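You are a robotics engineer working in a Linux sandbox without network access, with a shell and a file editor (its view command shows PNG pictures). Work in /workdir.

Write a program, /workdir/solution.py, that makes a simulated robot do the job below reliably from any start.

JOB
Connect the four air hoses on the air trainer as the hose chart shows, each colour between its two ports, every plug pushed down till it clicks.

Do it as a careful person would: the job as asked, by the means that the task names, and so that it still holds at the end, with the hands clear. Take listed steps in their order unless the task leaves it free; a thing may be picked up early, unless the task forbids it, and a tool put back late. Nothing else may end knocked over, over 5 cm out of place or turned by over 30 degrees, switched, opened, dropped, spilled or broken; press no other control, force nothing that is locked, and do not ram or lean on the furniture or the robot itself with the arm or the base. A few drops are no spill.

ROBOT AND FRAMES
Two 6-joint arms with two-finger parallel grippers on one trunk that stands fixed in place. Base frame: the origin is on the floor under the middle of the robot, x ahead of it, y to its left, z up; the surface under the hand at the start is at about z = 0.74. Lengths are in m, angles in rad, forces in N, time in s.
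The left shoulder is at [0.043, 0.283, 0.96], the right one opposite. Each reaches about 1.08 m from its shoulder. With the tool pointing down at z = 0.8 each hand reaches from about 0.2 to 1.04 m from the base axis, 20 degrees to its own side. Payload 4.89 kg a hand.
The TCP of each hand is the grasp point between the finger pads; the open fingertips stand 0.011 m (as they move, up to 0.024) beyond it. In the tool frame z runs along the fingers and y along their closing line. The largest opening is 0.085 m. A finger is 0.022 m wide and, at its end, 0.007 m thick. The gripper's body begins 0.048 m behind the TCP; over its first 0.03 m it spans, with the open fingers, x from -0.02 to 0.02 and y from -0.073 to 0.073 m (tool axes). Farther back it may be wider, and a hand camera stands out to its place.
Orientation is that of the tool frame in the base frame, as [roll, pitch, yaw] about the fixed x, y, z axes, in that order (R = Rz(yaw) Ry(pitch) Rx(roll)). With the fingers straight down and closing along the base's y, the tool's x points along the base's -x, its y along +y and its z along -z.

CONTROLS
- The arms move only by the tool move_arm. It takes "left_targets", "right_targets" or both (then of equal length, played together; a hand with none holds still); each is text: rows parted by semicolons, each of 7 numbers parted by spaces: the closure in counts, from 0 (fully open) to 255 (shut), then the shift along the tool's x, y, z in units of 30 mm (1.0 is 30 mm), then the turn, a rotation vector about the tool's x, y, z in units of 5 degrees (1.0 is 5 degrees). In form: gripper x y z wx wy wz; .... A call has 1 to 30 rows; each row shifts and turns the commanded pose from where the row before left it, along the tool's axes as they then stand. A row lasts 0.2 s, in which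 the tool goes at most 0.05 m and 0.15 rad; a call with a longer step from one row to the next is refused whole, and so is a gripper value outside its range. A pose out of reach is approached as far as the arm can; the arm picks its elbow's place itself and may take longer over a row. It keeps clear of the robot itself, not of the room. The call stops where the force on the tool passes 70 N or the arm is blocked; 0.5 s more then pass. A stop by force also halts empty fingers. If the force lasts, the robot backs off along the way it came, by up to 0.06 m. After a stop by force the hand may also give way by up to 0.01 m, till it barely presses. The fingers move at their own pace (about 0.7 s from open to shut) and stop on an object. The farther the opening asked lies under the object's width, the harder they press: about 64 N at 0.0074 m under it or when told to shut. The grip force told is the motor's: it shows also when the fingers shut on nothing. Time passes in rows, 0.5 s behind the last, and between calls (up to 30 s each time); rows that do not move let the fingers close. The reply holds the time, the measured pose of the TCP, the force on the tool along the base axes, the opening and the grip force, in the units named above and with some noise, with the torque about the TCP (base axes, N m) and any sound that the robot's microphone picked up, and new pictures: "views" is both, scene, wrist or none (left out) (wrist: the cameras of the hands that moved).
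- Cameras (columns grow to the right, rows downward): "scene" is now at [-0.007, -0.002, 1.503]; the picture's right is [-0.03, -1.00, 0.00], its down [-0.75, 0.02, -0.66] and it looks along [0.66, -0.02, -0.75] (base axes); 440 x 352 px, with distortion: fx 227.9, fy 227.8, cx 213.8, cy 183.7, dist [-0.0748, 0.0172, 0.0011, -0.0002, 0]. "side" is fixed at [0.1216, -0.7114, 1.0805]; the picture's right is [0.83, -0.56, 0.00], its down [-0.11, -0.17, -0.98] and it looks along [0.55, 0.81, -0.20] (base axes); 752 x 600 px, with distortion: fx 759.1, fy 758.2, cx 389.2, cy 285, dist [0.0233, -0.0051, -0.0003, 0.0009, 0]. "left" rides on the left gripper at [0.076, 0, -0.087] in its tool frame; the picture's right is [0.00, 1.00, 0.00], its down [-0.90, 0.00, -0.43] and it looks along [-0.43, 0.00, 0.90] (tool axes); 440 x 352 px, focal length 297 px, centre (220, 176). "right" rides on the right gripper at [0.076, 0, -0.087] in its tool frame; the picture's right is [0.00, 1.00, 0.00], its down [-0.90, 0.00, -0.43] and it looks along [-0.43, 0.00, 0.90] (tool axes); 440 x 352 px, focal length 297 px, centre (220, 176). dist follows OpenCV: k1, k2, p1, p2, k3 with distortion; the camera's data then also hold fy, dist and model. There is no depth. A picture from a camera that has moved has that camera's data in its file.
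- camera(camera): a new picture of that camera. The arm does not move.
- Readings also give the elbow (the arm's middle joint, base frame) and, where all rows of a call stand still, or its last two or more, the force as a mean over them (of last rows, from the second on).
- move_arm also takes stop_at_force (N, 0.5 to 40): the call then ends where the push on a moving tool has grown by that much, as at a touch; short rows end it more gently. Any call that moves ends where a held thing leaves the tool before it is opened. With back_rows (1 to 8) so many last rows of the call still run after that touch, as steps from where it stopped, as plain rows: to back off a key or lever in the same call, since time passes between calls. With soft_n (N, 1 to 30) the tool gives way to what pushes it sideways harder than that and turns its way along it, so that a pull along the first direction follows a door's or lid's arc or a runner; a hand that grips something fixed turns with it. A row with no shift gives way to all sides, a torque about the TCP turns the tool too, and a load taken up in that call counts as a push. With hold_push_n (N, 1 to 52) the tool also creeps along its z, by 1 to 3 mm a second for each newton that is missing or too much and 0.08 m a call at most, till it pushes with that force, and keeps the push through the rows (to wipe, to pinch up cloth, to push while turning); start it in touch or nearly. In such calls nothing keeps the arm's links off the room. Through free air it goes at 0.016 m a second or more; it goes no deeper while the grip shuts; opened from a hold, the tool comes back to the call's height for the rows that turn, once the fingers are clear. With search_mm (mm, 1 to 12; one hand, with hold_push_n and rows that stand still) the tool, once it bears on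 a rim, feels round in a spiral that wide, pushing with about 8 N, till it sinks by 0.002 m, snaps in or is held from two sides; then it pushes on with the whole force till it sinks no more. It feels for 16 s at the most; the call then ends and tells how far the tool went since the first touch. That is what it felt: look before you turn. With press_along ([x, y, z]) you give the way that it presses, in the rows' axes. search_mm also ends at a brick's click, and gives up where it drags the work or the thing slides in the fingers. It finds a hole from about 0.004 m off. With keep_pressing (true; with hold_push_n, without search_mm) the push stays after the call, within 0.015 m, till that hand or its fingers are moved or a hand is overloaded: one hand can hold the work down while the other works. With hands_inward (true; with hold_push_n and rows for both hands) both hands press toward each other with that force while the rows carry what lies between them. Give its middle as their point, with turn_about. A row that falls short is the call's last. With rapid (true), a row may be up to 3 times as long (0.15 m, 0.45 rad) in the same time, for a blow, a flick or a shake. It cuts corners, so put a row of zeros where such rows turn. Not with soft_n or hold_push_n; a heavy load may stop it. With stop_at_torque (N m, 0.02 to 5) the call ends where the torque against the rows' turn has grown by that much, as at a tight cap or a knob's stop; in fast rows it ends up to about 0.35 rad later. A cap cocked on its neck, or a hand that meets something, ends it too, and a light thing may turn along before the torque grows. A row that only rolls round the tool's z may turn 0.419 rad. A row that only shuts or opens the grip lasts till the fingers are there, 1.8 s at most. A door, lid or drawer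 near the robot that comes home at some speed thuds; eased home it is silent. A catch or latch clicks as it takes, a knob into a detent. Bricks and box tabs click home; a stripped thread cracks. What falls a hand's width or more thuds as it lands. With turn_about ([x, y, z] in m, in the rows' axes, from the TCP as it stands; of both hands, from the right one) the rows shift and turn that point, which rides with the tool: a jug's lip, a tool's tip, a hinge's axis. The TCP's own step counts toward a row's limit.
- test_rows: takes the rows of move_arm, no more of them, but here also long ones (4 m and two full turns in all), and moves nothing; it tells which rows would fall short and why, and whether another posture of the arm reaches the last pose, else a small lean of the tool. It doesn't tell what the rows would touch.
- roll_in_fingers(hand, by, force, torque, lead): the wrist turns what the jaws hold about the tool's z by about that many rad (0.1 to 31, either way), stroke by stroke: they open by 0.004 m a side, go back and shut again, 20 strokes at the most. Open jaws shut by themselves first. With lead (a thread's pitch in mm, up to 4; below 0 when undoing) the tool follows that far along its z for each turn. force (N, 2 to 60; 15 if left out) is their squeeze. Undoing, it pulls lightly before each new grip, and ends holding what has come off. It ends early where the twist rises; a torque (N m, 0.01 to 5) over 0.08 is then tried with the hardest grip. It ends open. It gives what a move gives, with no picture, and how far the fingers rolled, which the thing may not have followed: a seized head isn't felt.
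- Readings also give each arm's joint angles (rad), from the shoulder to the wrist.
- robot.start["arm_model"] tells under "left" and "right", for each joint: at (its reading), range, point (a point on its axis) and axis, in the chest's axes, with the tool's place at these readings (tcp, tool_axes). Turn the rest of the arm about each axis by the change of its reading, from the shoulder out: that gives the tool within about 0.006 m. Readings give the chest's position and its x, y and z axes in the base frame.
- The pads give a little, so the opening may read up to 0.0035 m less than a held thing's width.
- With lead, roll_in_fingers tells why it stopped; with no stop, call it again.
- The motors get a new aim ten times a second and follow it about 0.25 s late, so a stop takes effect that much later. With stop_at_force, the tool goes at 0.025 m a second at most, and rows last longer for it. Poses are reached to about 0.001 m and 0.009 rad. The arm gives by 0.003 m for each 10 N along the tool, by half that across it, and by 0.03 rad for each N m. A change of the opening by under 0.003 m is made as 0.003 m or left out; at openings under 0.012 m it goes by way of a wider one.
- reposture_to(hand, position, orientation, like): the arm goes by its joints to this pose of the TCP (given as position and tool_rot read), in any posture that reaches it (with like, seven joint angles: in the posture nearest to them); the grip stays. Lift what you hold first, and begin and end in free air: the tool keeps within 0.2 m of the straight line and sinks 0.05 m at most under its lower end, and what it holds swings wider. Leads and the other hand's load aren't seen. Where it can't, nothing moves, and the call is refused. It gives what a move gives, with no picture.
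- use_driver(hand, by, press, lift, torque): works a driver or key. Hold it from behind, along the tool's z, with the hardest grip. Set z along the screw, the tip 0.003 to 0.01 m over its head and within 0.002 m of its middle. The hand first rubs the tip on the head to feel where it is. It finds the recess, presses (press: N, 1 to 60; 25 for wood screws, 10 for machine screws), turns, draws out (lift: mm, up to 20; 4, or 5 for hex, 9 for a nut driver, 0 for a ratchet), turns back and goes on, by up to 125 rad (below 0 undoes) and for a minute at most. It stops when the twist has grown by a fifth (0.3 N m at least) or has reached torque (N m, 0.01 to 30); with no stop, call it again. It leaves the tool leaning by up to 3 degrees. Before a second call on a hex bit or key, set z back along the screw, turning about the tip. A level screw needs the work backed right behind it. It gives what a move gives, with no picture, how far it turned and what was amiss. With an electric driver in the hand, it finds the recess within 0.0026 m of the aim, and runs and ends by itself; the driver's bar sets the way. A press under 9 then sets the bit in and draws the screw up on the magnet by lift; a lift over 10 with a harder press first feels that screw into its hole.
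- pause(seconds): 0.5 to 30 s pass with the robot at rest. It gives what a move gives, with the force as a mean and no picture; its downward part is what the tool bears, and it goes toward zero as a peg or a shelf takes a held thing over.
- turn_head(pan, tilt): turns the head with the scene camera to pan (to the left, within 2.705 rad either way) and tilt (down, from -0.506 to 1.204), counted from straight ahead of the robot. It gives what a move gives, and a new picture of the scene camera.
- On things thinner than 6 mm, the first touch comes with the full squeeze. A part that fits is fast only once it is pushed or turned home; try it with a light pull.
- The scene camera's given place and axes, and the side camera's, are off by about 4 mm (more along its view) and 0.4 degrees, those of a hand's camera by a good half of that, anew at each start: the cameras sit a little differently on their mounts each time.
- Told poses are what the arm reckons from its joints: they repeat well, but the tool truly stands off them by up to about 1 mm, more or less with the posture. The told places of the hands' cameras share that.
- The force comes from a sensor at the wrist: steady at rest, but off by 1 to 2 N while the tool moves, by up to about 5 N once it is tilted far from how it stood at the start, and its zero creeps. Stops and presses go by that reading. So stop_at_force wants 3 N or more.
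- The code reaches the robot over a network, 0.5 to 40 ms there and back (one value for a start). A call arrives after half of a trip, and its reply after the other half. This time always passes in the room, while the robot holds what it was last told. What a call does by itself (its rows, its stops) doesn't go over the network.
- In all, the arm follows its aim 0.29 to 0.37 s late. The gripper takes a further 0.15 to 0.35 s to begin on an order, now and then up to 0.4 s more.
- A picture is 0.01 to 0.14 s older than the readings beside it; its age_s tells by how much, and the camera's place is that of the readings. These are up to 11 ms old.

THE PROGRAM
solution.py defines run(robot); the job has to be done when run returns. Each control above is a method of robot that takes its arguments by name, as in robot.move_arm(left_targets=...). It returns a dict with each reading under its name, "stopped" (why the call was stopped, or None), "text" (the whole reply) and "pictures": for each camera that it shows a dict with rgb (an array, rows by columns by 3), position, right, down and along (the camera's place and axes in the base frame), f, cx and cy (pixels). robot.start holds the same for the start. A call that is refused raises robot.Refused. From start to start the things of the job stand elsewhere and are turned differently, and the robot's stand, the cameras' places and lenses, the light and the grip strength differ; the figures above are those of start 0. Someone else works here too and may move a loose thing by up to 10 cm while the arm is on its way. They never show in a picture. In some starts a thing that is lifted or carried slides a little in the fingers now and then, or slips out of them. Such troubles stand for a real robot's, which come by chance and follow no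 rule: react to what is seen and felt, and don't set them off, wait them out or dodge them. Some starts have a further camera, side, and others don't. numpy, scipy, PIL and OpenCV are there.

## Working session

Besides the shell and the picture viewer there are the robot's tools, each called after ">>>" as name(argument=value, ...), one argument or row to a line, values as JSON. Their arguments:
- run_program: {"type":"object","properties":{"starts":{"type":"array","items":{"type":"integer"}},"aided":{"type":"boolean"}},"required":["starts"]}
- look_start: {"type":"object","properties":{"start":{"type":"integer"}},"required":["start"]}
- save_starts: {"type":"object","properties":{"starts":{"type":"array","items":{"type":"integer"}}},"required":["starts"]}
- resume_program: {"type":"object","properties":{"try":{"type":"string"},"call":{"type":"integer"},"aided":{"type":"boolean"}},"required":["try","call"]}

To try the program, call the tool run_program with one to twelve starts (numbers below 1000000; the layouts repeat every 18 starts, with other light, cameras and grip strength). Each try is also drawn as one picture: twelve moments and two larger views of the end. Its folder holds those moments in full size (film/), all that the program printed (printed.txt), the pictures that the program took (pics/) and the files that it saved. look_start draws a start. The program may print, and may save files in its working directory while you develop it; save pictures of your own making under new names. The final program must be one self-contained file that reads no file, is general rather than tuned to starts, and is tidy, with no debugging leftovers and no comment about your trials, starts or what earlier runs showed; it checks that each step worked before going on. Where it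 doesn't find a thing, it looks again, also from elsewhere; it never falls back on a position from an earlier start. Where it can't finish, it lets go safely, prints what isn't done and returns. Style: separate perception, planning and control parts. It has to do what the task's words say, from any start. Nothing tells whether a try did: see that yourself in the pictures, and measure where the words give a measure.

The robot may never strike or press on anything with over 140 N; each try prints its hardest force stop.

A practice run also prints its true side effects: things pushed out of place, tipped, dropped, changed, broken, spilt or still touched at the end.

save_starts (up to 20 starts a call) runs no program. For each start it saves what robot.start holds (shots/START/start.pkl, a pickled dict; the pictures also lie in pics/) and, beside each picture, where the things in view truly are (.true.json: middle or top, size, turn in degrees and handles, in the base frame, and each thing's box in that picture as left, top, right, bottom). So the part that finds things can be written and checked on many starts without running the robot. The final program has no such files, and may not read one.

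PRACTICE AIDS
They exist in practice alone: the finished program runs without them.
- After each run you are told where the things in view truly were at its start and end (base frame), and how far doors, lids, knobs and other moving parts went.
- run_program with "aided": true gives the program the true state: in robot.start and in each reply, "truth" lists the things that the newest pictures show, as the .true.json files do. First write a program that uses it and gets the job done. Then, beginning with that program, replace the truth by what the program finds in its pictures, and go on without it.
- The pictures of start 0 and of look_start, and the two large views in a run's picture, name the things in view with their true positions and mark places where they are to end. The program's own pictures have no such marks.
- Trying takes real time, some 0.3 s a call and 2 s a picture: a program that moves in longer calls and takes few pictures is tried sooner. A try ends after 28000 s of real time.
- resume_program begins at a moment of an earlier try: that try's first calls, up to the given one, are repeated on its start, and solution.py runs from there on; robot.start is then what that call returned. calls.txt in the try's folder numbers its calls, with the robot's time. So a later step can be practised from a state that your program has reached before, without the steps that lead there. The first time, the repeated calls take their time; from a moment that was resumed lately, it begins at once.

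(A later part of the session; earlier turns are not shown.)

```bash
cd /workdir/dev; cat parts/p5_arm.py parts/p6_plan.py
```

```text
# ======================================================================================
# Planning
# ======================================================================================

# ---- reach and clearance ----

def hand_spheres(opening):
    """Rows of x, y, z and radius in the tool frame: those of the fingers, and of the rest."""
    tip, inner = fingertip_reach(opening), opening / 2
    fingers = [(x, side * (inner + depth * (FINGER_THICKNESS + 0.16 * back)), tip - back, 0)
               for side in (-1, 1) for depth in (0, 1) for back in (0, 0.009, 0.018, 0.028, 0.037)
               for x in np.linspace(-FINGER_HALF_WIDTH, FINGER_HALF_WIDTH, 4)]
    rest = [(0, 0, -0.105, 0.038), (0, 0, -0.14, 0.04), (0.08, 0, -0.091, 0.021),
            (0.055, 0, -0.105, 0.009)]
    for side in (-1, 1):
        rest += [(0, side * (inner + 0.012), tip - 0.046, 0.015),
                 (0, side * (inner + 0.027), tip - 0.063, 0.016),
                 (0, side * 0.052, -0.064, 0.021), (0, side * 0.02, -0.068, 0.023),
                 (-0.042, side * 0.011, -0.086, 0.017), (-0.042, side * 0.011, -0.102, 0.017)]
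    return np.array(fingers), np.array(rest)


def place_spheres(poses, spheres):
    centres = np.einsum("nij,kj->nki", poses[:, :3, :3], spheres[:, :3]) + poses[:, None, :3, 3]
    return np.concatenate([centres, np.broadcast_to(spheres[:, 3:], (*centres.shape[:2], 1))], -1)


def sphere_gap(first, second):
    """For each set of spheres in first, the least gap to the matching (or only) set in second."""
    apart = np.linalg.norm(first[..., :, None, :3] - second[..., None, :, :3], axis=-1)
    return (apart - first[..., :, None, 3] - second[..., None, :, 3]).min(axis=(-1, -2))


def room_gap(spheres, more_boxes=()):
    """For each set of spheres, the least gap to the table and to what stands fixed on it."""
    centres = spheres[..., :3]
    boxes = (*TRAINER.values(), *KEEP_OUT, *more_boxes)
    distance = np.minimum(np.minimum(centres[..., 2], chart_distance(centres)),
                          box_distance(centres, boxes))
    return (distance - spheres[..., 3]).min(axis=-1)


class Arm:
    """Inverse kinematics of one arm, with its elbow up and its wrist ahead of its forearm."""

    def __init__(self, model, chest):
        points, axes = np.array(model["point"]), np.array(model["axis"])
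        across = unit(axes[1])

        def in_plane(vector):
            return np.linalg.norm(vector - (vector @ across) * across)

        self.base = apply(chest, points[0])
        self.facing = np.arctan2(chest[1, 0], chest[0, 0])
        self.upper_arm = in_plane(points[3] - points[1])
        self.forearm = in_plane(points[4] - points[3])
        self.wrist_offset = (points[5] - points[0]) @ across
        self.wrist_link = abs((points[6] - points[5]) @ unit(axes[5]))
        self.hand_length = abs((np.array(model["tcp"]) - points[5]) @ unit(axes[6]))
        self.ranges = np.array(model["range"])

    def heading(self, poses):
        wrist = poses[..., :3, 3] - self.hand_length * poses[..., :3, 2] - self.base
        sideways = self.wrist_offset / np.hypot(wrist[..., 0], wrist[..., 1])
        return np.arctan2(wrist[..., 1], wrist[..., 0]) - np.arcsin(np.clip(sideways, -1, 1))

    def solve(self, poses):
        """For each pose, the least angle left to a joint's end or a singularity, and the links.

        The links are spheres as in hand_spheres: 5 of the upper arm, 6 of the forearm, then
        those of the wrist.
        """
        def dot(first, second):
            return (first * second).sum(axis=-1)

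        heading = self.heading(poses)
        ahead = np.stack([np.cos(heading), np.sin(heading), 0 * heading], axis=-1)
        across = np.cross(UP, ahead)
        tool_x, tool_z = poses[:, :3, 0], poses[:, :3, 2]
        wrist = poses[:, :3, 3] - self.hand_length * tool_z
        link = unit(np.cross(tool_z, across))
        knuckle = wrist - self.wrist_link * link
        out, rise = dot(knuckle - self.base, ahead), knuckle[:, 2] - self.base[2]
        bend = np.arccos(np.clip((out ** 2 + rise ** 2 - self.upper_arm ** 2 - self.forearm ** 2)
                                 / (2 * self.upper_arm * self.forearm), -1, 1))
        lift = np.arctan2(out, rise) - np.arctan2(self.forearm * np.sin(bend),
                                                  self.upper_arm + self.forearm * np.cos(bend))
        pitch = lift + bend - np.arctan2(-link[:, 2], dot(link, ahead))
        roll = np.arctan2(dot(np.cross(-link, tool_x), tool_z), dot(-link, tool_x))
        spare = [np.minimum(angle - self.ranges[joint, 0], self.ranges[joint, 1] - angle)
                 for joint, angle in ((1, lift), (3, bend), (4, pitch), (6, roll))]
        spare += [bend - 0.25, np.arccos(np.minimum(np.abs(dot(tool_z, across)), 1)) - 0.3]

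        inward = self.wrist_offset * across
        elbow = self.base + self.upper_arm * (np.sin(lift)[:, None] * ahead + np.cos(lift)[:, None] * UP)
        chain = [(self.base + inward, elbow + inward, 5, 0.065), (elbow, knuckle - inward, 6, 0.05),
                 (knuckle - 1.15 * inward, knuckle, 4, 0.05), (knuckle - 0.015 * link, wrist, 3, 0.05),
                 (wrist - 0.015 * tool_z, wrist + 0.07 * tool_z, 3, 0.048)]
        links = [np.column_stack([start + share * (end - start), np.full(len(poses), radius)])
                 for start, end, count, radius in chain for share in np.linspace(0, 1, count)]
        return np.min(spare, axis=0), np.stack(links, axis=1)

    def spheres(self, pose, opening):
        """All spheres of the arm and its hand at one pose."""
        fingers, rest = hand_spheres(opening)
        hand = place_spheres(pose[None], np.vstack([fingers[::7] + [0, 0, 0, 0.01], rest]))
        return np.vstack([self.solve(pose[None])[1][0], hand[0]])

    def feasible(self, poses, opening, finger_gap=0.004, other_arm=None, more_boxes=()):
        """Which poses are in reach and clear of the room, the arm itself and the other arm."""
        poses = np.asarray(poses)
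        spare, links = self.solve(poses)
        fingers, rest = (place_spheres(poses, spheres) for spheres in hand_spheres(opening))
        good = ((spare > 0.1) & (room_gap(fingers, more_boxes) >= finger_gap)
                & (room_gap(rest, more_boxes) > 0.005) & (room_gap(links[:, 5:], more_boxes) > 0.02)
                & (sphere_gap(rest, links[:, :10]) > 0.015))
        if other_arm is not None:
            good &= sphere_gap(np.concatenate([links, rest, fingers[:, ::7]], axis=1), other_arm) > 0.025
        return good

    def line(self, start, goal):
        """Poses on a straight line to goal, twisting the way round that the wrist can."""
        swings, twists = [], []
        for pose in (start, goal):
            tool_z = pose[:3, 2]
            swing = unit(np.cross(-UP, tool_z)) * np.arccos(np.clip(-tool_z[2], -1, 1))
            back = -turn(-swing) @ pose[:3, 0]
            heading = self.heading(pose)
            swings.append(swing)
            twists.append(heading + wrap(np.arctan2(back[1], back[0]) - heading))
        angle = np.linalg.norm(swings[1] - swings[0]) + abs(twists[1] - twists[0])
        count = int(max(np.linalg.norm(goal[:3, 3] - start[:3, 3]) / 0.008, angle / 0.03)) + 1
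        share = np.arange(1, count + 1)[:, None] / count
        twist = twists[0] + share * (twists[1] - twists[0])
        poses = np.tile(np.eye(4), (count, 1, 1))
        poses[:, :3, :3] = (turn(swings[0] + share * (swings[1] - swings[0])) @ turn(twist * UP)
                            @ np.diag([-1.0, 1.0, -1.0]))
        poses[:, :3, 3] = start[:3, 3] + share * (goal[:3, 3] - start[:3, 3])
        return poses

    def through(self, poses):
        return np.concatenate([self.line(start, goal) for start, goal in zip(poses, poses[1:])])

    def route(self, start, goal, opening, other_arm, more_boxes):
        """A clear way from start to goal, or None; it keeps over the hoses where it can."""
        def raised(pose, height):
            return shifted(pose, max(0.0, height - pose[2, 3]) * UP)

        low = min(start[2, 3], goal[2, 3])
        near = np.linalg.norm(goal[:3, 3] - start[:3, 3]) < 0.04
        detours = [[]] if near or low >= 0.17 else []
        for height in (0.17, 0.23, 0.30, 0.38):
            detours.append([raised(start, height), raised(goal, height)])
        upright = turn(self.facing * UP) @ np.diag([-1.0, 1.0, -1.0])
        for height, out in itertools.product((0.25, 0.38), (0.5, 0.4)):
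            middle = (start[:3, 3] + goal[:3, 3]) / 2
            home = make_pose([self.base[0] + out, middle[1], height], upright)
            detours += [[raised(start, 0.17), home, raised(goal, 0.17)], [home]]
        for detour in detours:
            way = self.through([start, *detour, goal])
            if self.feasible(way[2::2] if len(way) > 4 else way[-1:], opening, 0.004, other_arm, more_boxes).all():
                return way
        return None


# ---- where to look from ----

def view_pose(target, heading, lean, distance, twist=0.0):
    """The tool pose whose camera sees target above the fingers, from this distance.

    The line of sight goes along heading and leans from straight down by lean; twist turns the
    hand about that line.
    """
    sight = np.sin(lean) * level(heading) - np.cos(lean) * UP
    camera_side = turn(-twist * sight) @ (-np.cos(lean) * level(heading) - np.sin(lean) * UP)
    aim = turn([0, 0.16, 0]) @ CAMERA_LOOK
    axes = axes_from(sight, camera_side) @ axes_from(aim, [1, 0, 0]).T
    return make_pose(target - distance * sight - axes @ CAMERA_PLACE, axes)


# ---- how to take a plug ----

@dataclass
class Grip:
    """A way to hold a plug: the fingers lean to its axis and come from the side called out."""
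    out: np.ndarray
    lean: float
    depth: float      # how far the fingertips' corners reach past the axis
    opening: float
    from_above: bool  # whether the hand comes straight down, or along its fingers
    cost: float = 0.0

    def pose(self, plug):
        out = axes_from(plug.axis, self.out)[:, 0]
        tip, sin, cos = fingertip_reach(2 * PLUG_RADIUS), np.sin(self.lean), np.cos(self.lean)
        position = (plug.along(-(tip * cos + FINGER_HALF_WIDTH * sin + FINGER_SETBACK))
                    + (tip * sin + FINGER_HALF_WIDTH * cos - self.depth) * out)
        return make_pose(position, axes_from(cos * plug.axis - sin * out, sin * plug.axis + cos * out))

    def approach(self, plug):
        """Poses from where the hand has its last look down to where it closes."""
        pose = self.pose(plug)
        back = UP if self.from_above else -pose[:3, 2]
        return np.array([shifted(pose, distance * back)
                         for distance in (0.06, 0.04, 0.028, 0.02, 0.014, 0.009, 0.004, 0)])


def finger_clearance(approach, opening, clutter):
    """The least distance from the clutter to the fingers as they come in and close."""
    tip, outer = fingertip_reach(2 * PLUG_RADIUS), opening / 2 + FINGER_THICKNESS
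    if not len(clutter):
        return np.inf
    local = np.einsum("nji,nkj->nki", approach[:, :3, :3], clutter - approach[:, None, :3, 3])
    local[..., 1] = np.abs(local[..., 1])
    coming, closing = (((-FINGER_HALF_WIDTH, inner, tip - PAD_LENGTH), (FINGER_HALF_WIDTH, outer, tip))
                       for inner in (opening / 2, PLUG_RADIUS))
    return min(box_distance(local, [coming]).min(), box_distance(local[-1], [closing]).min())


def plan_grips(plug, clutter, obstacles):
    """The grips that keep the fingers clear of the room and the clutter, best first."""
    top = axes_from(plug.axis, UP + [-0.05, 0, 0])[:, 0]
    grips = []
    for roll, lean, depth, opening in itertools.product(
            np.radians([0, 12, -12, 30, -30, 60, -60, 90, -90]), np.radians([42, 35, 50, 60]),
            (0.006, 0.0045, 0.003), (0.027, 0.023)):
        out = turn(roll * plug.axis) @ top
        grip = Grip(out, lean, depth, opening, from_above=out[2] > 0.5)
        approach = grip.approach(plug)
        fingers, rest = (place_spheres(approach[2:], spheres) for spheres in hand_spheres(opening))
        if room_gap(fingers, obstacles).min() < 0.0008 or room_gap(rest, obstacles).min() < 0.005:
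            continue
        clearance = finger_clearance(approach, opening, clutter)
        grip.cost = (0.6 * abs(roll) + 2 * abs(lean - np.radians(42)) + 3e5 * (0.006 - depth) ** 2
                     + 80 * (0.027 - opening) + 700 * max(0.0, 0.003 - clearance) + 3 * (clearance < 0.0005))
        grips.append(grip)
    return sorted(grips, key=lambda grip: grip.cost)


# ---- how to bring it to its port ----

@dataclass
class Errand:
    """A plug that is to go into a port."""
    plug: Plug
    port: str
    anchor: str       # the port that holds the other plug of its hose, or None
    obstacles: list   # boxes around the other plugs that stand in ports
    landings: list    # free headings from the port, along which to lay the other plug down


@dataclass
class Plan:
    cost: float
    hand: str
    grip: Grip


def holding_pose(held, shoulder, axis, toward):
    """The tool pose that gives the held plug this shoulder and axis, the fingers leaning toward."""
    axes = axes_from(axis, toward) @ axes_from(held.axis, [0, 0, 1]).T
    return make_pose(shoulder - axes @ held.shoulder, axes)


def upright_pose(held, shoulder, heading):
    """The tool pose that has the held plug pointing down, the fingers pointing along heading."""
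    return holding_pose(held, shoulder, -UP, level(heading))


def port_headings(arm, held, port, wanted, obstacles):
    """The headings from which the arm can push the held plug home, the nearest to wanted first."""
    headings = sorted(np.radians(np.arange(-80, 91, 10)), key=lambda heading: abs(heading - wanted))
    heights = (-0.002, 0.03, 0.07)
    poses = [upright_pose(held, port + height * UP, heading) for heading in headings for height in heights]
    good = arm.feasible(poses, 0.027, -0.005, more_boxes=obstacles).reshape(len(headings), -1).all(axis=1)
    return [heading for heading, fine in zip(headings, good) if fine]


def lying_plug(colour, port, heading, distance):
    """A plug on the table that points away from the port, with its shoulder at this distance."""
    shoulder = np.append(port[:2], PLUG_HALF_FLATS) + distance * level(heading)
    return Plug(colour, shoulder, level(heading))


def free_headings(table, arms, colour, port, wanted, distance, obstacles):
    """The headings from a front port along which a plug can be left to be taken later, best first."""
    rated = []
    for heading in np.radians(np.arange(145, 231, 5)):
        plug = lying_plug(colour, port, heading, distance)
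        approach = Grip(UP, np.radians(42), 0.005, 0.027, True).approach(plug)
        if any(arm.feasible(approach, 0.027, 0, more_boxes=obstacles).all() for arm in arms.values()):
            room = np.minimum(table.room_at(plug.along(np.arange(-0.06, 0.02, 0.005))), 0.04).mean()
            rated.append((room - 0.012 * abs(heading - wanted), heading))
    return [heading for _, heading in sorted(rated, reverse=True)]


def hang_and_lay(held, start, port, heading, landing_heading):
    """Poses that lift a loose hose whole, then lay its other plug down on the way to the port."""
    landing = np.append(port[:2], 0) + LANDING_DISTANCE * level(landing_heading)
    top = upright_pose(held, landing + 0.30 * UP - 0.03 * level(heading), heading)
    return [start, shifted(start, (0.31 - start[2, 3]) * UP), top, shifted(top, -0.06 * UP),
            shifted(top, -0.11 * UP - 0.06 * level(landing_heading)),
            upright_pose(held, port + 0.09 * UP, heading), upright_pose(held, port + HOVER * UP, heading)]


def swing_over(held, start, port, heading, anchor):
    """Poses that bring the second plug of a hose to its port, the hose always ahead of the hand."""
    return [start, shifted(start, 0.09 * UP)] + [
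        upright_pose(held, shoulder, heading)
        for shoulder in (anchor - 0.05 * level(heading) + 0.11 * UP, port + 0.09 * UP, port + HOVER * UP)]


def clear_carry(arm, poses, obstacles, other_arm=None):
    return arm.feasible(arm.through(poses)[5::2], 2 * PLUG_RADIUS, 0, other_arm, obstacles).all()


def plan_carry(arm, errand, held, start, other_arm=None):
    """The way from start to over the port, as (cost, heading of the fingers there, poses), or None."""
    port = PORTS[errand.port]
    wanted = SECOND_HEADING if errand.anchor else FIRST_HEADING
    for heading in port_headings(arm, held, port, wanted, errand.obstacles)[:8]:
        if errand.anchor:
            ways = [swing_over(held, start, port, heading, PORTS[errand.anchor])]
        else:
            ways = [hang_and_lay(held, start, port, heading, landing) for landing in errand.landings[:3]]
        for poses in ways:
            if clear_carry(arm, poses, errand.obstacles, other_arm):
                twist = wrap(heading - np.arctan2(-start[1, 0], -start[0, 0]))
                return 3 * abs(heading - wanted) + 0.5 * abs(twist), heading, poses
    return None


def plan_errand(arms, errand, clutter):
    """The hand and grip that do best for taking the plug and carrying it to its port, or None.

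    A grip that is no good at the port will do, at a cost, to lay the plug down in a better place.
    """
    best = None
    for grip in plan_grips(errand.plug, clutter, errand.obstacles)[:60]:
        if best and grip.cost >= best.cost - 1.0:
            break
        approach = grip.approach(errand.plug)
        held = errand.plug.moved(np.linalg.inv(approach[-1]))
        for hand, arm in arms.items():
            if arm.feasible(approach, grip.opening, 0, more_boxes=errand.obstacles).all():
                carry = plan_carry(arm, errand, held, approach[-1])
                cost = grip.cost + (carry[0] if carry else 8) + abs(errand.plug.middle[1] - arm.base[1])
                if best is None or cost < best.cost:
                    best = Plan(cost, hand, grip)
    return best


def plan_laying_down(arm, held, start, port, headings, obstacles):
    """Poses that lay the held plug on the table along one of these headings from the port, or None."""
    for heading in headings:
        plug = lying_plug(held.colour, port, heading, RESTING_DISTANCE)
        lying = holding_pose(held, plug.shoulder + 0.005 * UP, plug.axis, -UP)
        poses = [start, shifted(start, max(0.0, 0.17 - start[2, 3]) * UP), shifted(lying, 0.11 * UP), lying]
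        if clear_carry(arm, poses, obstacles):
            return poses
    return None
```

```bash
cd /workdir/dev; cat parts/p7_rig.py parts/p8_job.py
```

```text
# ======================================================================================
# Control
# ======================================================================================

class Rig:
    """The robot's hands and cameras, worked in the trainer's frame."""

    def __init__(self, robot):
        self.robot = robot
        self.reading = robot.start
        self.closure = {hand: self.counts(self.opening(hand)) for hand in HANDS}
        self.mounts = {hand: np.eye(4) for hand in HANDS}   # true camera pose in the told one
        self.frames, self.from_base, self.arms = {}, {}, {}
        self.sounds = ""
        self.obstacles = []   # boxes around the plugs that stand in their ports
        for hand in HANDS:
            self.set_frame(hand, make_pose([0.8, 0, ROUGH_TABLE_HEIGHT], np.eye(3)))

    def set_frame(self, hand, trainer_pose):
        """Set the trainer's pose in the base frame; each arm reckons it a little differently."""
        start = self.robot.start
        chest = make_pose(start["chest position"], np.transpose(start["chest axes"]))
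        self.frames[hand], self.from_base[hand] = trainer_pose, np.linalg.inv(trainer_pose)
        self.arms[hand] = Arm(start["arm_model"][hand], self.from_base[hand] @ chest)

    def pose(self, hand):
        axes = Rotation.from_euler("xyz", self.reading[hand + "_tool_rot"]).as_matrix()
        return self.from_base[hand] @ make_pose(self.reading[hand + "_position"], axes)

    def opening(self, hand):
        return float(np.clip(self.reading[hand + "_finger_gap"], 0, FULL_OPENING))

    def force(self, hand):
        force = self.reading.get(hand + "_mean force", self.reading[hand + "_force"])
        return self.from_base[hand][:3, :3] @ force

    def spheres(self, hand):
        return self.arms[hand].spheres(self.pose(hand), self.opening(hand))

    @staticmethod
    def counts(opening):
        return int(round(255 * (1 - opening / FULL_OPENING)))

    def play(self, hand, steps, **options):
        """Play steps (shift and turn in the tool frame); tells why it was stopped, if it was."""
        for first in range(0, len(steps), 30):
            rows = "; ".join(
                f"{self.closure[hand]} "
                + " ".join(f"{value:.4f}" for value in (*step[:3] / 0.03, *np.degrees(step[3:]) / 5))
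                for step in steps[first:first + 30])
            self.reading = self.robot.move_arm(**{hand + "_targets": rows}, **options)
            self.sounds += str(self.reading.get("heard") or "")
            if self.reading["stopped"]:
                return self.reading["stopped"]
        return None

    def follow(self, hand, way, pace=0.04, rest=2, **options):
        """Go along a dense list of poses by about pace a row, then stand for some rows."""
        def step_between(start, goal):
            change = np.linalg.inv(start) @ goal
            return np.concatenate([change[:3, 3], rotation_vector(change[:3, :3])])

        def rows_for(step):
            return max(np.linalg.norm(step[:3]) / pace, np.linalg.norm(step[3:]) / min(0.14, 7 * pace))

        steps, last = [], self.pose(hand)
        for index, pose in enumerate(way):
            if index + 1 < len(way) and rows_for(step_between(last, way[index + 1])) <= 1:
                continue
            step = step_between(last, pose)
            count = max(1, int(np.ceil(rows_for(step))))
            part = step / count
            steps += [np.concatenate([turn(-done * part[3:]) @ part[:3], part[3:]]) for done in range(count)]
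            last = pose
        return self.play(hand, steps + [np.zeros(6)] * rest, **options)

    def go_straight(self, hand, goal, pace=0.04, **options):
        return self.follow(hand, self.arms[hand].line(self.pose(hand), goal), pace, **options)

    def nudge(self, hand, shift, pace, rest=2, **options):
        """Shift the commanded pose, which under load is not the measured one."""
        count = max(1, int(np.ceil(np.linalg.norm(shift) / pace)))
        step = np.concatenate([self.pose(hand)[:3, :3].T @ shift / count, np.zeros(3)])
        return self.play(hand, [step] * count + [np.zeros(6)] * rest, **options)

    def route(self, hand, goal):
        return self.arms[hand].route(self.pose(hand), goal, self.opening(hand),
                                     self.spheres(OTHER[hand]), self.obstacles)

    def travel(self, hand, goals, opening=None):
        """Take the empty hand to the first of the goals that it can get to; tells if it did."""
        for goal in goals:
            wide = max(self.opening(hand), opening or 0)
            if not self.arms[hand].feasible([goal], wide, 0.004, self.spheres(OTHER[hand]), self.obstacles)[0]:
                continue
            way = self.route(hand, goal)
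            if way is None:
                continue
            if opening is not None:
                self.closure[hand] = self.counts(opening)
            self.follow(hand, way, rest=2 if len(way) > 20 else 5)
            if np.linalg.norm(self.pose(hand)[:3, 3] - goal[:3, 3]) < 0.01:
                return True
        return False

    def park(self, hand):
        arm = self.arms[hand]
        upright = turn(arm.facing * UP) @ np.diag([-1.0, 1.0, -1.0])
        goals = [make_pose(arm.base + upright @ [-out, SIDE[hand] * aside, -rise], upright)
                 for out, aside, rise in ((0.36, 0.06, 0.15), (0.36, 0.06, 0.22), (0.33, -0.02, 0.2))]
        if any(np.linalg.norm(self.pose(hand)[:3, 3] - goal[:3, 3]) < 0.01 for goal in goals):
            return True
        return self.travel(hand, goals)

    def park_both(self):
        for hand in sorted(HANDS, key=lambda hand: self.pose(hand)[2, 3]):
            self.park(hand)

    def wait(self, hand):
        """Stand still for long enough that the fingers settle and the force is told as a mean."""
        self.play(hand, [np.zeros(6)] * 3)

    def set_opening(self, hand, opening):
        self.closure[hand] = self.counts(opening)
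        self.play(hand, [np.zeros(6)] * 2)

    def shoot(self, camera):
        return self.robot.camera(camera=camera)["pictures"][camera]

    def camera_pose(self, hand, data):
        return self.from_base[hand] @ told_camera_pose(data) @ self.mounts[hand]

    def picture(self, hand):
        data = self.shoot(hand)
        return HosePicture(data, self.camera_pose(hand, data), self.pose(hand), self.opening(hand))


# ---- the steps of the job ----

def locate_trainer(rig):
    """Find the trainer with the head camera, turning the head if it isn't plainly in view."""
    for pan, tilt in ((None, None), (0.0, 0.75), (0.35, 0.85), (-0.35, 0.85), (0.0, 1.0)):
        if pan is not None:
            rig.robot.turn_head(pan=pan, tilt=tilt)
        data = rig.shoot("scene")
        pose, match = find_trainer(Picture(data, told_camera_pose(data)), [0.75, 0], 0.3, ROUGH_TABLE_HEIGHT)
        if match > 0.55:
            for hand in HANDS:
                rig.set_frame(hand, pose)
            return
    raise Setback("the trainer is not to be seen")


def calibrate_hand(rig, hand):
    """Look at the ports with the hand's camera to fix the trainer's frame and the camera's mount."""
    shots, side = [], SIDE[hand]
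    for shift in (0.0, -0.06):
        for y, heading, lean, distance in ((0.08, 0, 30, 0.28), (0.03, -55, 45, 0.23),
                                           (0.05, 45, 40, 0.23), (0, 0, 60, 0.2)):
            target = np.array([0, (y + shift) * side, PORT_HEIGHT])
            if rig.travel(hand, [view_pose(target, np.radians(heading * side), np.radians(lean + more), distance)
                                 for more in (0, 10, 20)], FULL_OPENING):
                shots.append((rig.shoot(hand), rig.frames[hand] @ rig.pose(hand), rig.opening(hand)))
        rig.park(hand)
        frame, mount, agreeing = calibrate(shots, rig.frames[hand])
        if agreeing >= 14:
            rig.set_frame(hand, frame)
            rig.mounts[hand] = mount
            return
    raise Setback("the ports are not to be seen")


def read_wiring(rig):
    """Read from the chart which two ports each colour joins, the front one first."""
    for hand, distance in itertools.product(HANDS, (0.36, 0.3)):
        if rig.travel(hand, [view_pose(CHART_FOOT + DIAGRAM_MIDDLE * CHART_SLOPE, 0, np.radians(lean), distance)
                             for lean in (65, 55)]):
            data = rig.shoot(hand)
            wiring = read_chart(Picture(data, rig.camera_pose(hand, data)))
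            rig.park(hand)
            if wiring:
                return {colour: sorted(ports, key=lambda name: PORTS[name][0]) for colour, ports in wiring.items()}
    raise Setback("the chart is not to be read")


def look_around(rig, views):
    """Pictures of both hands, each view as (target, heading, lean, distance) for the left one."""
    pictures = []
    for hand in sorted(HANDS, key=lambda hand: rig.pose(hand)[2, 3]):
        side = SIDE[hand]
        for target, heading, lean, distance in views:
            goals = [view_pose(np.multiply(target, [1, side, 1]), np.radians(heading * side),
                               np.radians(lean + more), distance) for more in (0, 7, 15, 25)]
            if rig.travel(hand, goals, FULL_OPENING):
                pictures.append(rig.picture(hand))
        if len(views) > 1:
            rig.park(hand)
    return pictures


def look_closely(rig, hand, point):
    """Two pictures of a point from nearby, from clearly different sides."""
    pictures = []
    for views in (((0, 36), (25, 36), (-25, 36), (0, 45), (0, 25)),
                  ((70, 22), (-70, 22), (110, 20), (-110, 20), (50, 40), (-50, 40), (0, 5))):
        goals = [view_pose(point, np.radians(-heading * SIDE[hand]), np.radians(lean), distance)
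                 for distance in (0.21, 0.26) for heading, lean in views]
        if rig.travel(hand, goals, 0.06):
            pictures.append(rig.picture(hand))
    return pictures


def holds_plug(rig, hand):
    return 0.011 < rig.opening(hand) < 0.0185


def take(rig, hand, plug, grip, pictures):
    """Close the fingers on the plug; gives the plug in the tool frame."""
    if not rig.travel(hand, grip.approach(plug)[:1], grip.opening):
        raise Setback(f"no way to the {plug.colour} plug")
    seen = fit_plug([*pictures, rig.picture(hand)], plug)
    if seen.match < 0.55 or np.linalg.norm(seen.middle - plug.middle) > 0.004:
        raise Setback(f"the {plug.colour} plug is not where it was")
    approach = grip.approach(seen)
    stopped = rig.follow(hand, approach, 0.005, stop_at_force=6)
    if stopped and np.linalg.norm(rig.pose(hand)[:3, 3] - approach[-1, :3, 3]) > grip.depth - 0.0025:
        raise Setback(f"the fingers met something beside the {plug.colour} plug")
    rig.set_opening(hand, 0)
    held = fit_held(rig.picture(hand), seen.moved(np.linalg.inv(rig.pose(hand))))
    if not holds_plug(rig, hand) or held is None:
        raise Setback(f"the fingers did not close cleanly on the {plug.colour} plug")
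    return held


def carry(rig, hand, poses):
    """Take the held plug through these poses; where its hose catches, take it back again."""
    start = rig.pose(hand)
    way = rig.arms[hand].through([start, *poses[1:]])
    stopped = rig.follow(hand, way, 0.02, stop_at_force=HARDEST_TUG)
    if stopped:
        rig.wait(hand)
    if not holds_plug(rig, hand):
        raise Setback("the plug slipped out of the fingers")
    if stopped:
        reached = np.argmin(np.linalg.norm(way[:, :3, 3] - rig.pose(hand)[:3, 3], axis=1))
        rig.follow(hand, [*way[:reached][::-1], start], 0.02, stop_at_force=HARDEST_TUG)
        raise Setback("the hose held the hand back")


def pull_out(rig, hand):
    """Draw the held plug straight up out of its port."""
    height = rig.pose(hand)[2, 3]
    rig.nudge(hand, 0.036 * UP, 0.003, rest=4)
    if not holds_plug(rig, hand) or rig.pose(hand)[2, 3] < height + 0.02:
        raise Setback("the plug did not come out of its port")


def press(rig, hand, heading, gap=0.0, righting=0.0, hardest=HARDEST_PUSH):
    """Push the held plug down till it clicks or goes no farther, and ease off again.

    Its stem starts gap above the port, or else in it. Once the stem is in, the hand moves along
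    heading by righting, to set a tipped plug upright. Tells what came of it: "click", "stuck",
    or "rim" if the stem didn't go in.
    """
    ahead, aside = level(heading), level(heading + np.pi / 2)
    rig.wait(hand)
    unloaded, start = rig.force(hand), rig.pose(hand)[:3, 3]
    rig.sounds, missed, touch = "", False, None
    aim, step = start, -(gap + 0.004) * UP
    for _ in range(16):
        if rig.nudge(hand, step, 0.003):
            aim = rig.pose(hand)[:3, 3]
            break
        aim = aim + step
        force, place = rig.force(hand) - unloaded, rig.pose(hand)[:3, 3]
        if touch is None and force[2] > 3:
            touch = place
        missed = (start[2] - place[2] > gap + STEM_LENGTH + 0.012
                  or (gap > 0 and force[2] > 15 and touch[2] - place[2] < 0.0013))
        if missed or "snap" in rig.sounds or force[2] > hardest - 4:
            break
        step = -min((hardest - force[2]) * 0.0005, 0.005) * UP
        if touch is not None:   # give way sideways, but keep the plug from tipping in the fingers
            astray = (touch - place) @ ahead + righting * (force[2] > 13)
            step = step + 0.00012 * (force @ aside) * aside + np.clip(astray, -0.003, 0.003) * ahead
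    rig.nudge(hand, rig.pose(hand)[:3, 3] - aim, 0.006)
    return "click" if "snap" in rig.sounds else "rim" if missed else "stuck"


def stem_is_in(rig, hand, heading):
    """Whether the held plug resists a small move to either side, as it does in a port."""
    aside, forces = level(heading + np.pi / 2), []
    for shift in (0.0025, -0.005, 0.0025):
        rig.nudge(hand, shift * aside, 0.003, rest=3)
        forces.append(rig.force(hand) @ aside)
    return forces[1] - forces[0] > 8


def take_higher(rig, hand, plug, heading):
    """Take the plug that stands in its port anew, with the fingertips well above the port."""
    grip = Grip(-level(heading), np.arccos(-rig.pose(hand)[2, 2]), 0.006, 0.023, from_above=False)
    rig.set_opening(hand, grip.opening)
    rig.go_straight(hand, grip.pose(plug.slid(-CATCH_HEIGHT)), 0.003)
    rig.set_opening(hand, 0)


def press_home(rig, hand, plug, heading, clicked):
    """Finish a push in which the fingers may have slid down the plug; tells if it has clicked."""
    for _ in range(2):
        if not clicked and holds_plug(rig, hand) and stem_is_in(rig, hand, heading):
            take_higher(rig, hand, plug, heading)
            clicked = press(rig, hand, heading) == "click"
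    fingers = place_spheres(rig.pose(hand)[None], hand_spheres(rig.opening(hand))[0])
    if clicked and fingers[..., 2].min() < PORT_HEIGHT + FINGER_SETBACK - 0.0003:
        take_higher(rig, hand, plug, heading)
        press(rig, hand, heading, hardest=30)
    return clicked


def insert(rig, hand, held, name, heading):
    """Bring the held plug from over its port into it, till it clicks."""
    ahead, aside, gap = level(heading), level(heading + np.pi / 2), 0.003
    picture = rig.picture(hand)
    held = fit_held(picture, held) or held   # the fingers' shadow may hide it
    ring = find_port(picture, name, 0.004)
    port = PORTS[name] + (0 if ring is None else ((ring - PORTS[name]) @ aside) * aside)
    for forward, sideways in SEARCH_PATTERN:
        above = port + forward * ahead + sideways * aside + (STEM_LENGTH + gap) * UP
        rig.go_straight(hand, upright_pose(held, above, heading), 0.006, rest=1)
        outcome = press(rig, hand, heading, gap, 0.7 * (np.clip(forward, -0.001, 0.0025) - forward))
        if outcome != "rim":
            if press_home(rig, hand, Plug(held.colour, port, -UP), heading, outcome == "click"):
                return
            pull_out(rig, hand)
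            break
        if not holds_plug(rig, hand):
            raise Setback("the plug slipped out of the fingers")
        rig.nudge(hand, gap * UP, 0.006, rest=1)
    raise Setback(f"the {held.colour} plug did not click into port {name}")


def let_go(rig, hand):
    """Open the fingers a little and draw them back along themselves."""
    if rig.opening(hand) < 0.022:
        rig.set_opening(hand, 0.026)
    pose = rig.pose(hand)
    if pose[2, 3] < 0.13:
        back = unit(UP * 0.3 - pose[:3, 2])
        rig.go_straight(hand, shifted(pose, 0.08 * back), 0.02)


def plug_boxes(ports):
    return [(PORTS[name] - [0.01, 0.01, 0], PORTS[name] + [0.01, 0.01, BODY_LENGTH + 0.006]) for name in ports]


class Job:
    """Connects plug after plug, each time from a new look at the table."""

    TABLE_VIEWS = [((-0.2, 0.17, 0), 0, 15, 0.42)]
    FURTHER_VIEWS = [((-0.36, 0.27, 0), 0, 0, 0.42), ((-0.02, 0.12, 0.02), 0, 28, 0.32)]
    PORT_VIEWS = [((0, 0.11, 0.05), 0, 55, 0.25), ((0, 0.03, 0.05), -35, 55, 0.25)]

    def __init__(self, rig, wiring):
        self.rig, self.wiring = rig, wiring
        self.seated = {}   # port name: plug
        self.tried = []    # where the plugs lay that were gone for

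    def set_seated(self, name, colour):
        if colour is None:
            self.seated.pop(name, None)
        else:
            self.seated[name] = Plug(colour, PORTS[name], -UP)
        self.rig.obstacles = plug_boxes(self.seated)

    def open_ports(self, colour):
        return [name for name in self.wiring[colour] if name not in self.seated]

    def unfinished(self):
        """The colours that are left: those begun first, then from left to right."""
        return sorted(filter(self.open_ports, COLOURS), key=lambda colour: (
            len(self.open_ports(colour)), -sum(PORTS[name][1] for name in self.wiring[colour])))

    def seated_plugs(self, colour):
        return [plug for plug in self.seated.values() if plug.colour == colour]

    def loose_plugs(self, pictures, colour):
        return find_plugs(pictures, colour, self.seated_plugs(colour))[:len(self.open_ports(colour))]

    def tries_at(self, plug):
        return sum(np.linalg.norm(plug.middle - place) < 0.015 for place in self.tried)

    def survey(self):
        pictures, colour = look_around(self.rig, self.TABLE_VIEWS), self.unfinished()[0]
        if len(self.loose_plugs(pictures, colour)) < len(self.open_ports(colour)):
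            pictures += look_around(self.rig, self.FURTHER_VIEWS)
        return pictures

    def errand(self, plug, table):
        staying = [name for name in self.seated if name != plug.port]
        ports = sorted(self.wiring[plug.colour], key=staying.__contains__)
        anchor, obstacles = ports[1] if ports[1] in staying else None, plug_boxes(staying)
        landings = [] if anchor else free_headings(table, self.rig.arms, plug.colour, PORTS[ports[0]],
                                                   LANDING_HEADING, LANDING_DISTANCE, obstacles)
        return Errand(plug, ports[0], anchor, obstacles, landings)

    def choose(self, pictures):
        """The plug to take next, and the hand for it.

        One that stands loosely in a port comes first. One that has clicked is taken out again
        only where the other plug of its hose can't be had.
        """
        options = []
        for rank, colour in enumerate(self.unfinished()):
            if options and min(option[0] for option in options) < 25 * rank:
                break
            table = TableMap(pictures, colour)
            plugs = [(plug, -12 if plug.port else 0) for plug in self.loose_plugs(pictures, colour)]
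            for plug, extra in plugs + [(plug, 18) for plug in self.seated_plugs(colour)]:
                plan = plan_errand(self.rig.arms, self.errand(plug, table), clutter_around(pictures, plug))
                if plan:
                    options.append((25 * rank + extra + plan.cost + 4 * self.tries_at(plug), plug, plan.hand))
        if not options:
            raise Setback("no plug can be taken")
        return min(options, key=lambda option: option[0])[1:]

    def connect_next(self):
        rig, survey = self.rig, self.survey()
        rough, hand = self.choose(survey)
        tries, table = self.tries_at(rough), TableMap(survey, rough.colour)
        self.tried.append(rough.middle)
        rig.park(OTHER[hand])
        pictures = look_closely(rig, hand, rough.middle)
        plug = plug_near(pictures, rough.colour, rough.middle)
        if plug.match < 0.55:
            raise Setback(f"the {plug.colour} plug is not where it was")
        errand = self.errand(plug, table)
        plan = plan_errand(rig.arms, errand, clutter_around(pictures + survey, plug))
        if plan is None or plan.grip.cost > 5 + 4 * tries:
            raise Setback(f"the fingers have little room at the {plug.colour} plug")
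        rig.park(OTHER[plan.hand])
        try:
            self.deliver(plan.hand, errand, take(rig, plan.hand, plug, plan.grip, pictures), table)
        finally:
            let_go(rig, plan.hand)

    def deliver(self, hand, errand, held, table):
        """Put the plug just taken into its port, or else back on the table."""
        rig, arm = self.rig, self.rig.arms[hand]
        if errand.plug.port:
            pull_out(rig, hand)
            self.set_seated(errand.plug.port, None)
        try:
            way = plan_carry(arm, errand, held, rig.pose(hand), rig.spheres(OTHER[hand]))
            if way is None:
                raise Setback(f"no way to carry the {held.colour} plug to port {errand.port}")
            _, heading, poses = way
            carry(rig, hand, poses)
            insert(rig, hand, held, errand.port, heading)
            self.set_seated(errand.port, held.colour)
        except Setback:
            if holds_plug(rig, hand):
                front = PORTS[self.wiring[held.colour][0]]
                headings = free_headings(table, rig.arms, held.colour, front, RESTING_HEADING, RESTING_DISTANCE,
                                         rig.obstacles)
                poses = plan_laying_down(arm, held, rig.pose(hand), front, headings, rig.obstacles)
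                if poses:
                    carry(rig, hand, poses)
            raise

    def check(self):
        """Look at the ports, and count those as open again whose plug is gone or stands high."""
        pictures = look_around(self.rig, self.PORT_VIEWS)
        for name, plug in list(self.seated.items()):
            seen = slide_plug(pictures, plug, 0.008)
            if seen and (seen.match < 0.3 or seen.shoulder[2] > PORT_HEIGHT + 0.003):
                print(f"Looking again: the {plug.colour} plug is not home in port {name}.")
                self.set_seated(name, None)

    def work(self):
        for _ in range(40):
            try:
                self.connect_next()
            except (Setback, self.rig.robot.Refused) as setback:
                print(f"Looking again: {setback}.")
            if not self.unfinished():
                self.check()
            if not self.unfinished():
                print("All four hoses are connected.")
                return
        raise Setback("no plug has clicked into " + ", ".join(name for name in PORTS if name not in self.seated))


def run(robot):
    rig = Rig(robot)
    try:
        rig.park_both()
        locate_trainer(rig)
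        for hand in HANDS:
            calibrate_hand(rig, hand)
        Job(rig, read_wiring(rig)).work()
    except (Setback, robot.Refused) as trouble:
        print(f"Not done: {trouble}.")
    rig.park_both()
```

```bash
cd /workdir/dev; cat dbg.py; cat off.py; diff parts_v12/p3_plug.py parts/p3_plug.py; grep -n "def fit_held" -A22 ../solution.py
```

```text
# ---- development hooks ----
import pickle, time, traceback
np.set_printoptions(precision=4, suppress=True, linewidth=200)
LAST=[]; SHOTS=[]; LOG=open('log.txt','w'); RIG=[]; BRIEF=[]
_print=print
def log(*a):
    _print(f"{RIG[0].reading['t'] if RIG else 0:6.1f} #{len(SHOTS)}",*a,file=LOG); LOG.flush()
def print(*a):
    log('>>',*a); BRIEF.append(' '.join(map(str,a)).replace('Looking again: ','')[:70])
def mm(v): return (np.asarray(v)*1000).round(1)
def shoot(self,camera):
    rep=self.robot.camera(camera=camera); d=rep['pictures'][camera]
    tag='/'.join(f.name for f in traceback.extract_stack()[-6:-1] if f.name not in ('<module>','<listcomp>','picture','wrapped'))
    SHOTS.append(dict(camera=camera,data=d,frame=self.frames.get(camera,self.frames['left']).copy(),frames=dict(self.frames),mounts={k:v.copy() for k,v in self.mounts.items()},tag=tag,t=self.reading['t'],
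        tools={h:self.frames[h]@self.pose(h) for h in HANDS},openings={h:self.opening(h) for h in HANDS},truth=rep.get('truth')))
    return d
Rig.shoot=shoot
_init=Rig.__init__
def init(self,robot): _init(self,robot); RIG.append(self)
Rig.__init__=init
_play=Rig.play
def play(self,hand,steps,**o):
    r=_play(self,hand,steps,**o)
    if r: log('   STOP',hand,r[:200],self.force(hand).round(1))
    for l in self.reading['text'].split('\n'):
        if 'out of reach' in l or 'heard' in l or 'clear' in l: log('   NOTE',l[:200])
    if traceback.extract_stack()[-3].name=='press': log('      z',mm(self.pose(hand)[:3,3]),'F',self.force(hand).round(1),'M',(self.from_base[hand][:3,:3]@self.reading[hand+'_moment']).round(3))
    return r
Rig.play=play
def show(x):
    if isinstance(x,Plug): return f'<{x.colour} S{mm(x.shoulder)} a{x.axis.round(2)} m{x.match:.2f}>'
    if isinstance(x,Grip): return f'<grip out{x.out.round(2)} lean{np.degrees(x.lean):.0f} d{x.depth*1000:.1f} o{x.opening*1000:.0f} c{x.cost:.1f}>'
    if isinstance(x,Errand): return f'[{show(x.plug)} to {x.port} land{np.degrees(x.landings[:2]).round()}]'
    if isinstance(x,Plan): return f'[{x.hand} {x.cost:.1f} {show(x.grip)}]'
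    if isinstance(x,(tuple,list)): return '('+', '.join(map(show,x))+')'
    if isinstance(x,float): return f'{x:.3f}'
    if isinstance(x,np.ndarray): return str(mm(x[:3,3] if x.shape==(4,4) else x))
    return str(x)
def trace(owner,name,args=()):
    g=globals()
    if (owner and not hasattr(owner,name)) or (not owner and name not in g): return
    f=getattr(owner,name) if owner else g[name]
    def wrapped(*a,**k):
        r=f(*a,**k); log(name,*[show(a[i]) for i in args],'->',show(r))
        if name=='press' and r!='click': BRIEF.append(r[0])
        if name=='fit_held': LAST[:]=[r or a[1]]
        if name=='take_higher': BRIEF.append('^')
        if name=='insert':
            BRIEF.append(a[3]); d=apply(a[0].pose(a[1]),LAST[0].shoulder)-PORTS[a[3]]
            log('OFFSET',a[1],a[3],round(np.degrees(a[4])),*mm([d@level(a[4]),d@level(a[4]+np.pi/2),d[2]]))
        return r
    if owner: setattr(owner,name,wrapped)
    else: g[name]=wrapped
trace(Job,'choose'); trace(None,'plan_errand',(1,)); trace(None,'fit_held'); trace(None,'press'); trace(None,'insert',(3,4)); trace(None,'take',(1,2,3)); trace(None,'pull_out',(1,)); trace(None,'stem_is_in'); trace(None,'take_higher'); trace(None,'calibrate')
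_slide=slide_plug
def slide_plug(pictures,plug,reach):
    r=_slide(pictures,plug,reach)
    if len(pictures)>1: log('check',plug.port,show(r))
    return r
_run=run
def run(robot):
    t0=time.time()
    try:
        _run(robot)
    except Exception:
        log(traceback.format_exc()); BRIEF.append('CRASH '+traceback.format_exc()[-300:])
    finally:
        for s in SHOTS: s['data']={k:(cv2.imencode('.png',v)[1] if k=='rgb' else v) for k,v in s['data'].items()}
        pickle.dump(SHOTS,open('shots.pkl','wb')); _print('|'.join(BRIEF).replace('r|','r'),'real',round(time.time()-t0))
import glob,pickle,time,sys
exec(''.join(open(f).read() for f in sorted(glob.glob('/workdir/dev/parts/p*.py'))))
np.set_printoptions(precision=4, suppress=True, linewidth=200)
def shots(run):
    S=pickle.load(open(glob.glob(f'/workdir/runs/{run}/shots.pkl')[0],'rb'))
    for s in S:
        if s['data']['rgb'].ndim<3: s['data']['rgb']=cv2.imdecode(s['data']['rgb'],1)
    return S
def pic(s,frame=None,mounts=None):
    F=np.linalg.inv(s['frame'] if frame is None else frame); m=(mounts or s['mounts']); h=s['camera']
    return HosePicture(s['data'],F@told_camera_pose(s['data'])@m[h],F@s['tools'][h],s['openings'][h])
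def grid(ims,n,name='a',sc=1):
    ims=list(ims)
    while len(ims)%n: ims.append(ims[0]*0)
    g=np.vstack([np.hstack(ims[j:j+n]) for j in range(0,len(ims),n)])
    if sc!=1: g=cv2.resize(g,None,fx=sc,fy=sc,interpolation=cv2.INTER_CUBIC if sc>1 else cv2.INTER_AREA)
    cv2.imwrite(f'/workdir/view/{name}.png',g)
def bgr(p): return np.clip(p.rgb[...,::-1],0,255).astype(np.uint8).copy()
TRUE={0:(.758,0),4:(.708,-.1),5:(.708,0),11:(.858,.05),16:(.758,-.05),10:(.808,-.1),1:(.758,.1),2:(.758,0),3:(.758,0),6:(.708,.05),7:(.758,0),8:(.808,.1),9:(.708,-.05),12:(.758,0),13:(.708,-.1),14:(.758,.1),15:(.808,.05),17:(.708,0)}
def true_frame(st): return make_pose([*TRUE[st%18],.74],np.eye(3))
def true_plugs(truth,F):
    out=[]
    for colour in COLOURS:
        ends=[np.array(c) for t in truth if t['name']==colour+' air hose' for c in t['corners']]
        for t in truth:
            if t['name']==colour+' hose plug' and ends:
                c=np.array(t['centre']); e=min(ends,key=lambda e:abs(np.linalg.norm(e-c)-0.0185))
                a=unit(c-e); out.append(Plug(colour,c+0.0085*a,a).moved(np.linalg.inv(F)))
    return out

def draw(im,p,plug,col=(255,0,255),sc=1):
    P=lambda x: ((p.project(x)+0.5)*sc-0.5)
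    h=cv2.convexHull((P(plug.body())*16).astype(np.int32)); cv2.polylines(im,[h],True,col,1,cv2.LINE_AA,4)
    a,b=(P(plug.along(np.array([0,0.011])))*16).astype(int); cv2.line(im,tuple(map(int,a)),tuple(map(int,b)),col,1,cv2.LINE_AA,4)
def crop(p,c,plugs=(),half=0.04,size=220,mask=None):
    u=p.project(c); sc=size/(2*half*p.scale_at(c))
    src=bgr(p) if mask is None else cv2.cvtColor((p.share(mask)*(155+100*p.free)+60*(1-p.free)).clip(0,255).astype(np.uint8),cv2.COLOR_GRAY2BGR)
    A=np.array([[sc,0,size/2-u[0]*sc],[0,sc,size/2-u[1]*sc]]); im=cv2.warpAffine(src,A,(size,size),flags=cv2.INTER_LINEAR)
    for q,col in zip(plugs,[(255,0,255),(255,255,255),(0,255,255)]):
        P=lambda x:(((p.project(x)-u)*sc+size/2)*16).astype(np.int32)
        cv2.polylines(im,[cv2.convexHull(P(q.body()))],True,col,1,cv2.LINE_AA,4); cv2.polylines(im,[P(q.along(np.array([0,0.011])))],False,col,1,cv2.LINE_AA,4)
    return im
def arms_for(st):
    start=pickle.load(open(f'/workdir/shots/{st%18}/start.pkl','rb')); F=np.linalg.inv(true_frame(st))
    chest=F@make_pose(start["chest position"], np.transpose(start["chest axes"]))
    return {h:Arm(start['arm_model'][h],chest) for h in HANDS}
164a165,166
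>     if plug.port:   # the port holds it upright
>         plug = Plug(plug.colour, np.append(PORTS[plug.port][:2], plug.shoulder[2]), -UP, plug.corner)
256a259,269
> def stem_offset(picture, plug, across):
>     """How far along across the brass stem shows from the plug's axis; None if it isn't plain."""
>     offsets = np.arange(-0.012, 0.012, 0.00025)
>     points = plug.along(np.arange(0.004, 0.009, 0.0005))[:, None] + np.outer(offsets, across)
>     brass = picture.sample(picture.log[..., 0] - picture.log[..., 2], points).mean(axis=0)
>     rise = np.convolve(brass, np.repeat([1, -1], 5) / 5, "same")
>     contrasts = np.sqrt(np.maximum(rise[10:-30], 0) * np.maximum(-rise[30:-10], 0))   # edges 5 mm apart
>     best = np.argmax(contrasts)
>     return offsets[20 + best] - 0.000125 if contrasts[best] > 0.2 else None
> 
> 
258,259c271,275
<     """The plug in the fingers, in the tool frame, given about how it lies there; None if unseen."""
<     between_pads = np.array([1, 0, 1])
---
>     """The plug in the fingers, in the tool frame, given about how it lies there; None if unseen.
> 
>     The pads centre it where they touch it, but it may slide along them and sit askew.
>     """
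>     between_pads, across = np.array([1, 0, 1]), np.array([0, 1, 0])
262c278,284
<     return seen.moved(np.linalg.inv(picture.tool)) if seen and seen.match > 0.3 else None
---
>     if seen is None or seen.match < 0.3:
>         return None
>     offset = stem_offset(picture, seen, picture.tool[:3, 1])
>     seen = seen.moved(np.linalg.inv(picture.tool))
>     askew = held.axis[1] if offset is None else offset / (PAD_CONTACT + 0.0065)
>     return Plug(seen.colour, seen.shoulder + PAD_CONTACT * askew * across, unit(seen.axis + askew * across),
>                 seen.corner, seen.match)
702:def fit_held(picture, held):
703-    """The plug in the fingers, in the tool frame, given about how it lies there; None if unseen."""
704-    between_pads = np.array([1, 0, 1])
705-    centred = Plug(held.colour, held.shoulder * between_pads, unit(held.axis * between_pads), held.corner)
706-    seen = slide_plug([picture], centred.moved(picture.tool), 0.012)
707-    return seen.moved(np.linalg.inv(picture.tool)) if seen and seen.match > 0.3 else None
708-
709-
710-def clutter_around(pictures, plug):
711-    """Points near the plug that hoses or other plugs may take up, carved out from the pictures."""
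712-    across = np.arange(-0.045, 0.0451, 0.0015)
713-    heights = np.arange(max(0.001, plug.middle[2] - 0.03), plug.middle[2] + 0.035, 0.0015)
714-    points = np.stack([plane_grid(plug.middle[0] + across, plug.middle[1] + across, z).reshape(-1, 3)
715-                       for z in heights])
716-    own = [plug.body(), plug.rings((STEM_LENGTH, STEM_RADIUS), (-BODY_LENGTH - 0.008, STEM_RADIUS))]
717-    filled, views = np.ones((*points.shape[:2], len(COLOURS))), np.zeros(points.shape[:2])
718-    for picture in pictures:
719-        shares = picture.shares.copy()
720-        shares[picture.cover(own, 3), COLOURS.index(plug.colour)] = 0
721-        seen = picture.sees(points)
722-        filled = np.where(seen[..., None], np.minimum(filled, picture.sample(shares, points)), filled)
723-        views += seen
724-    lying = points[..., 2] < support_height(points) + 2 * HOSE_RADIUS
```

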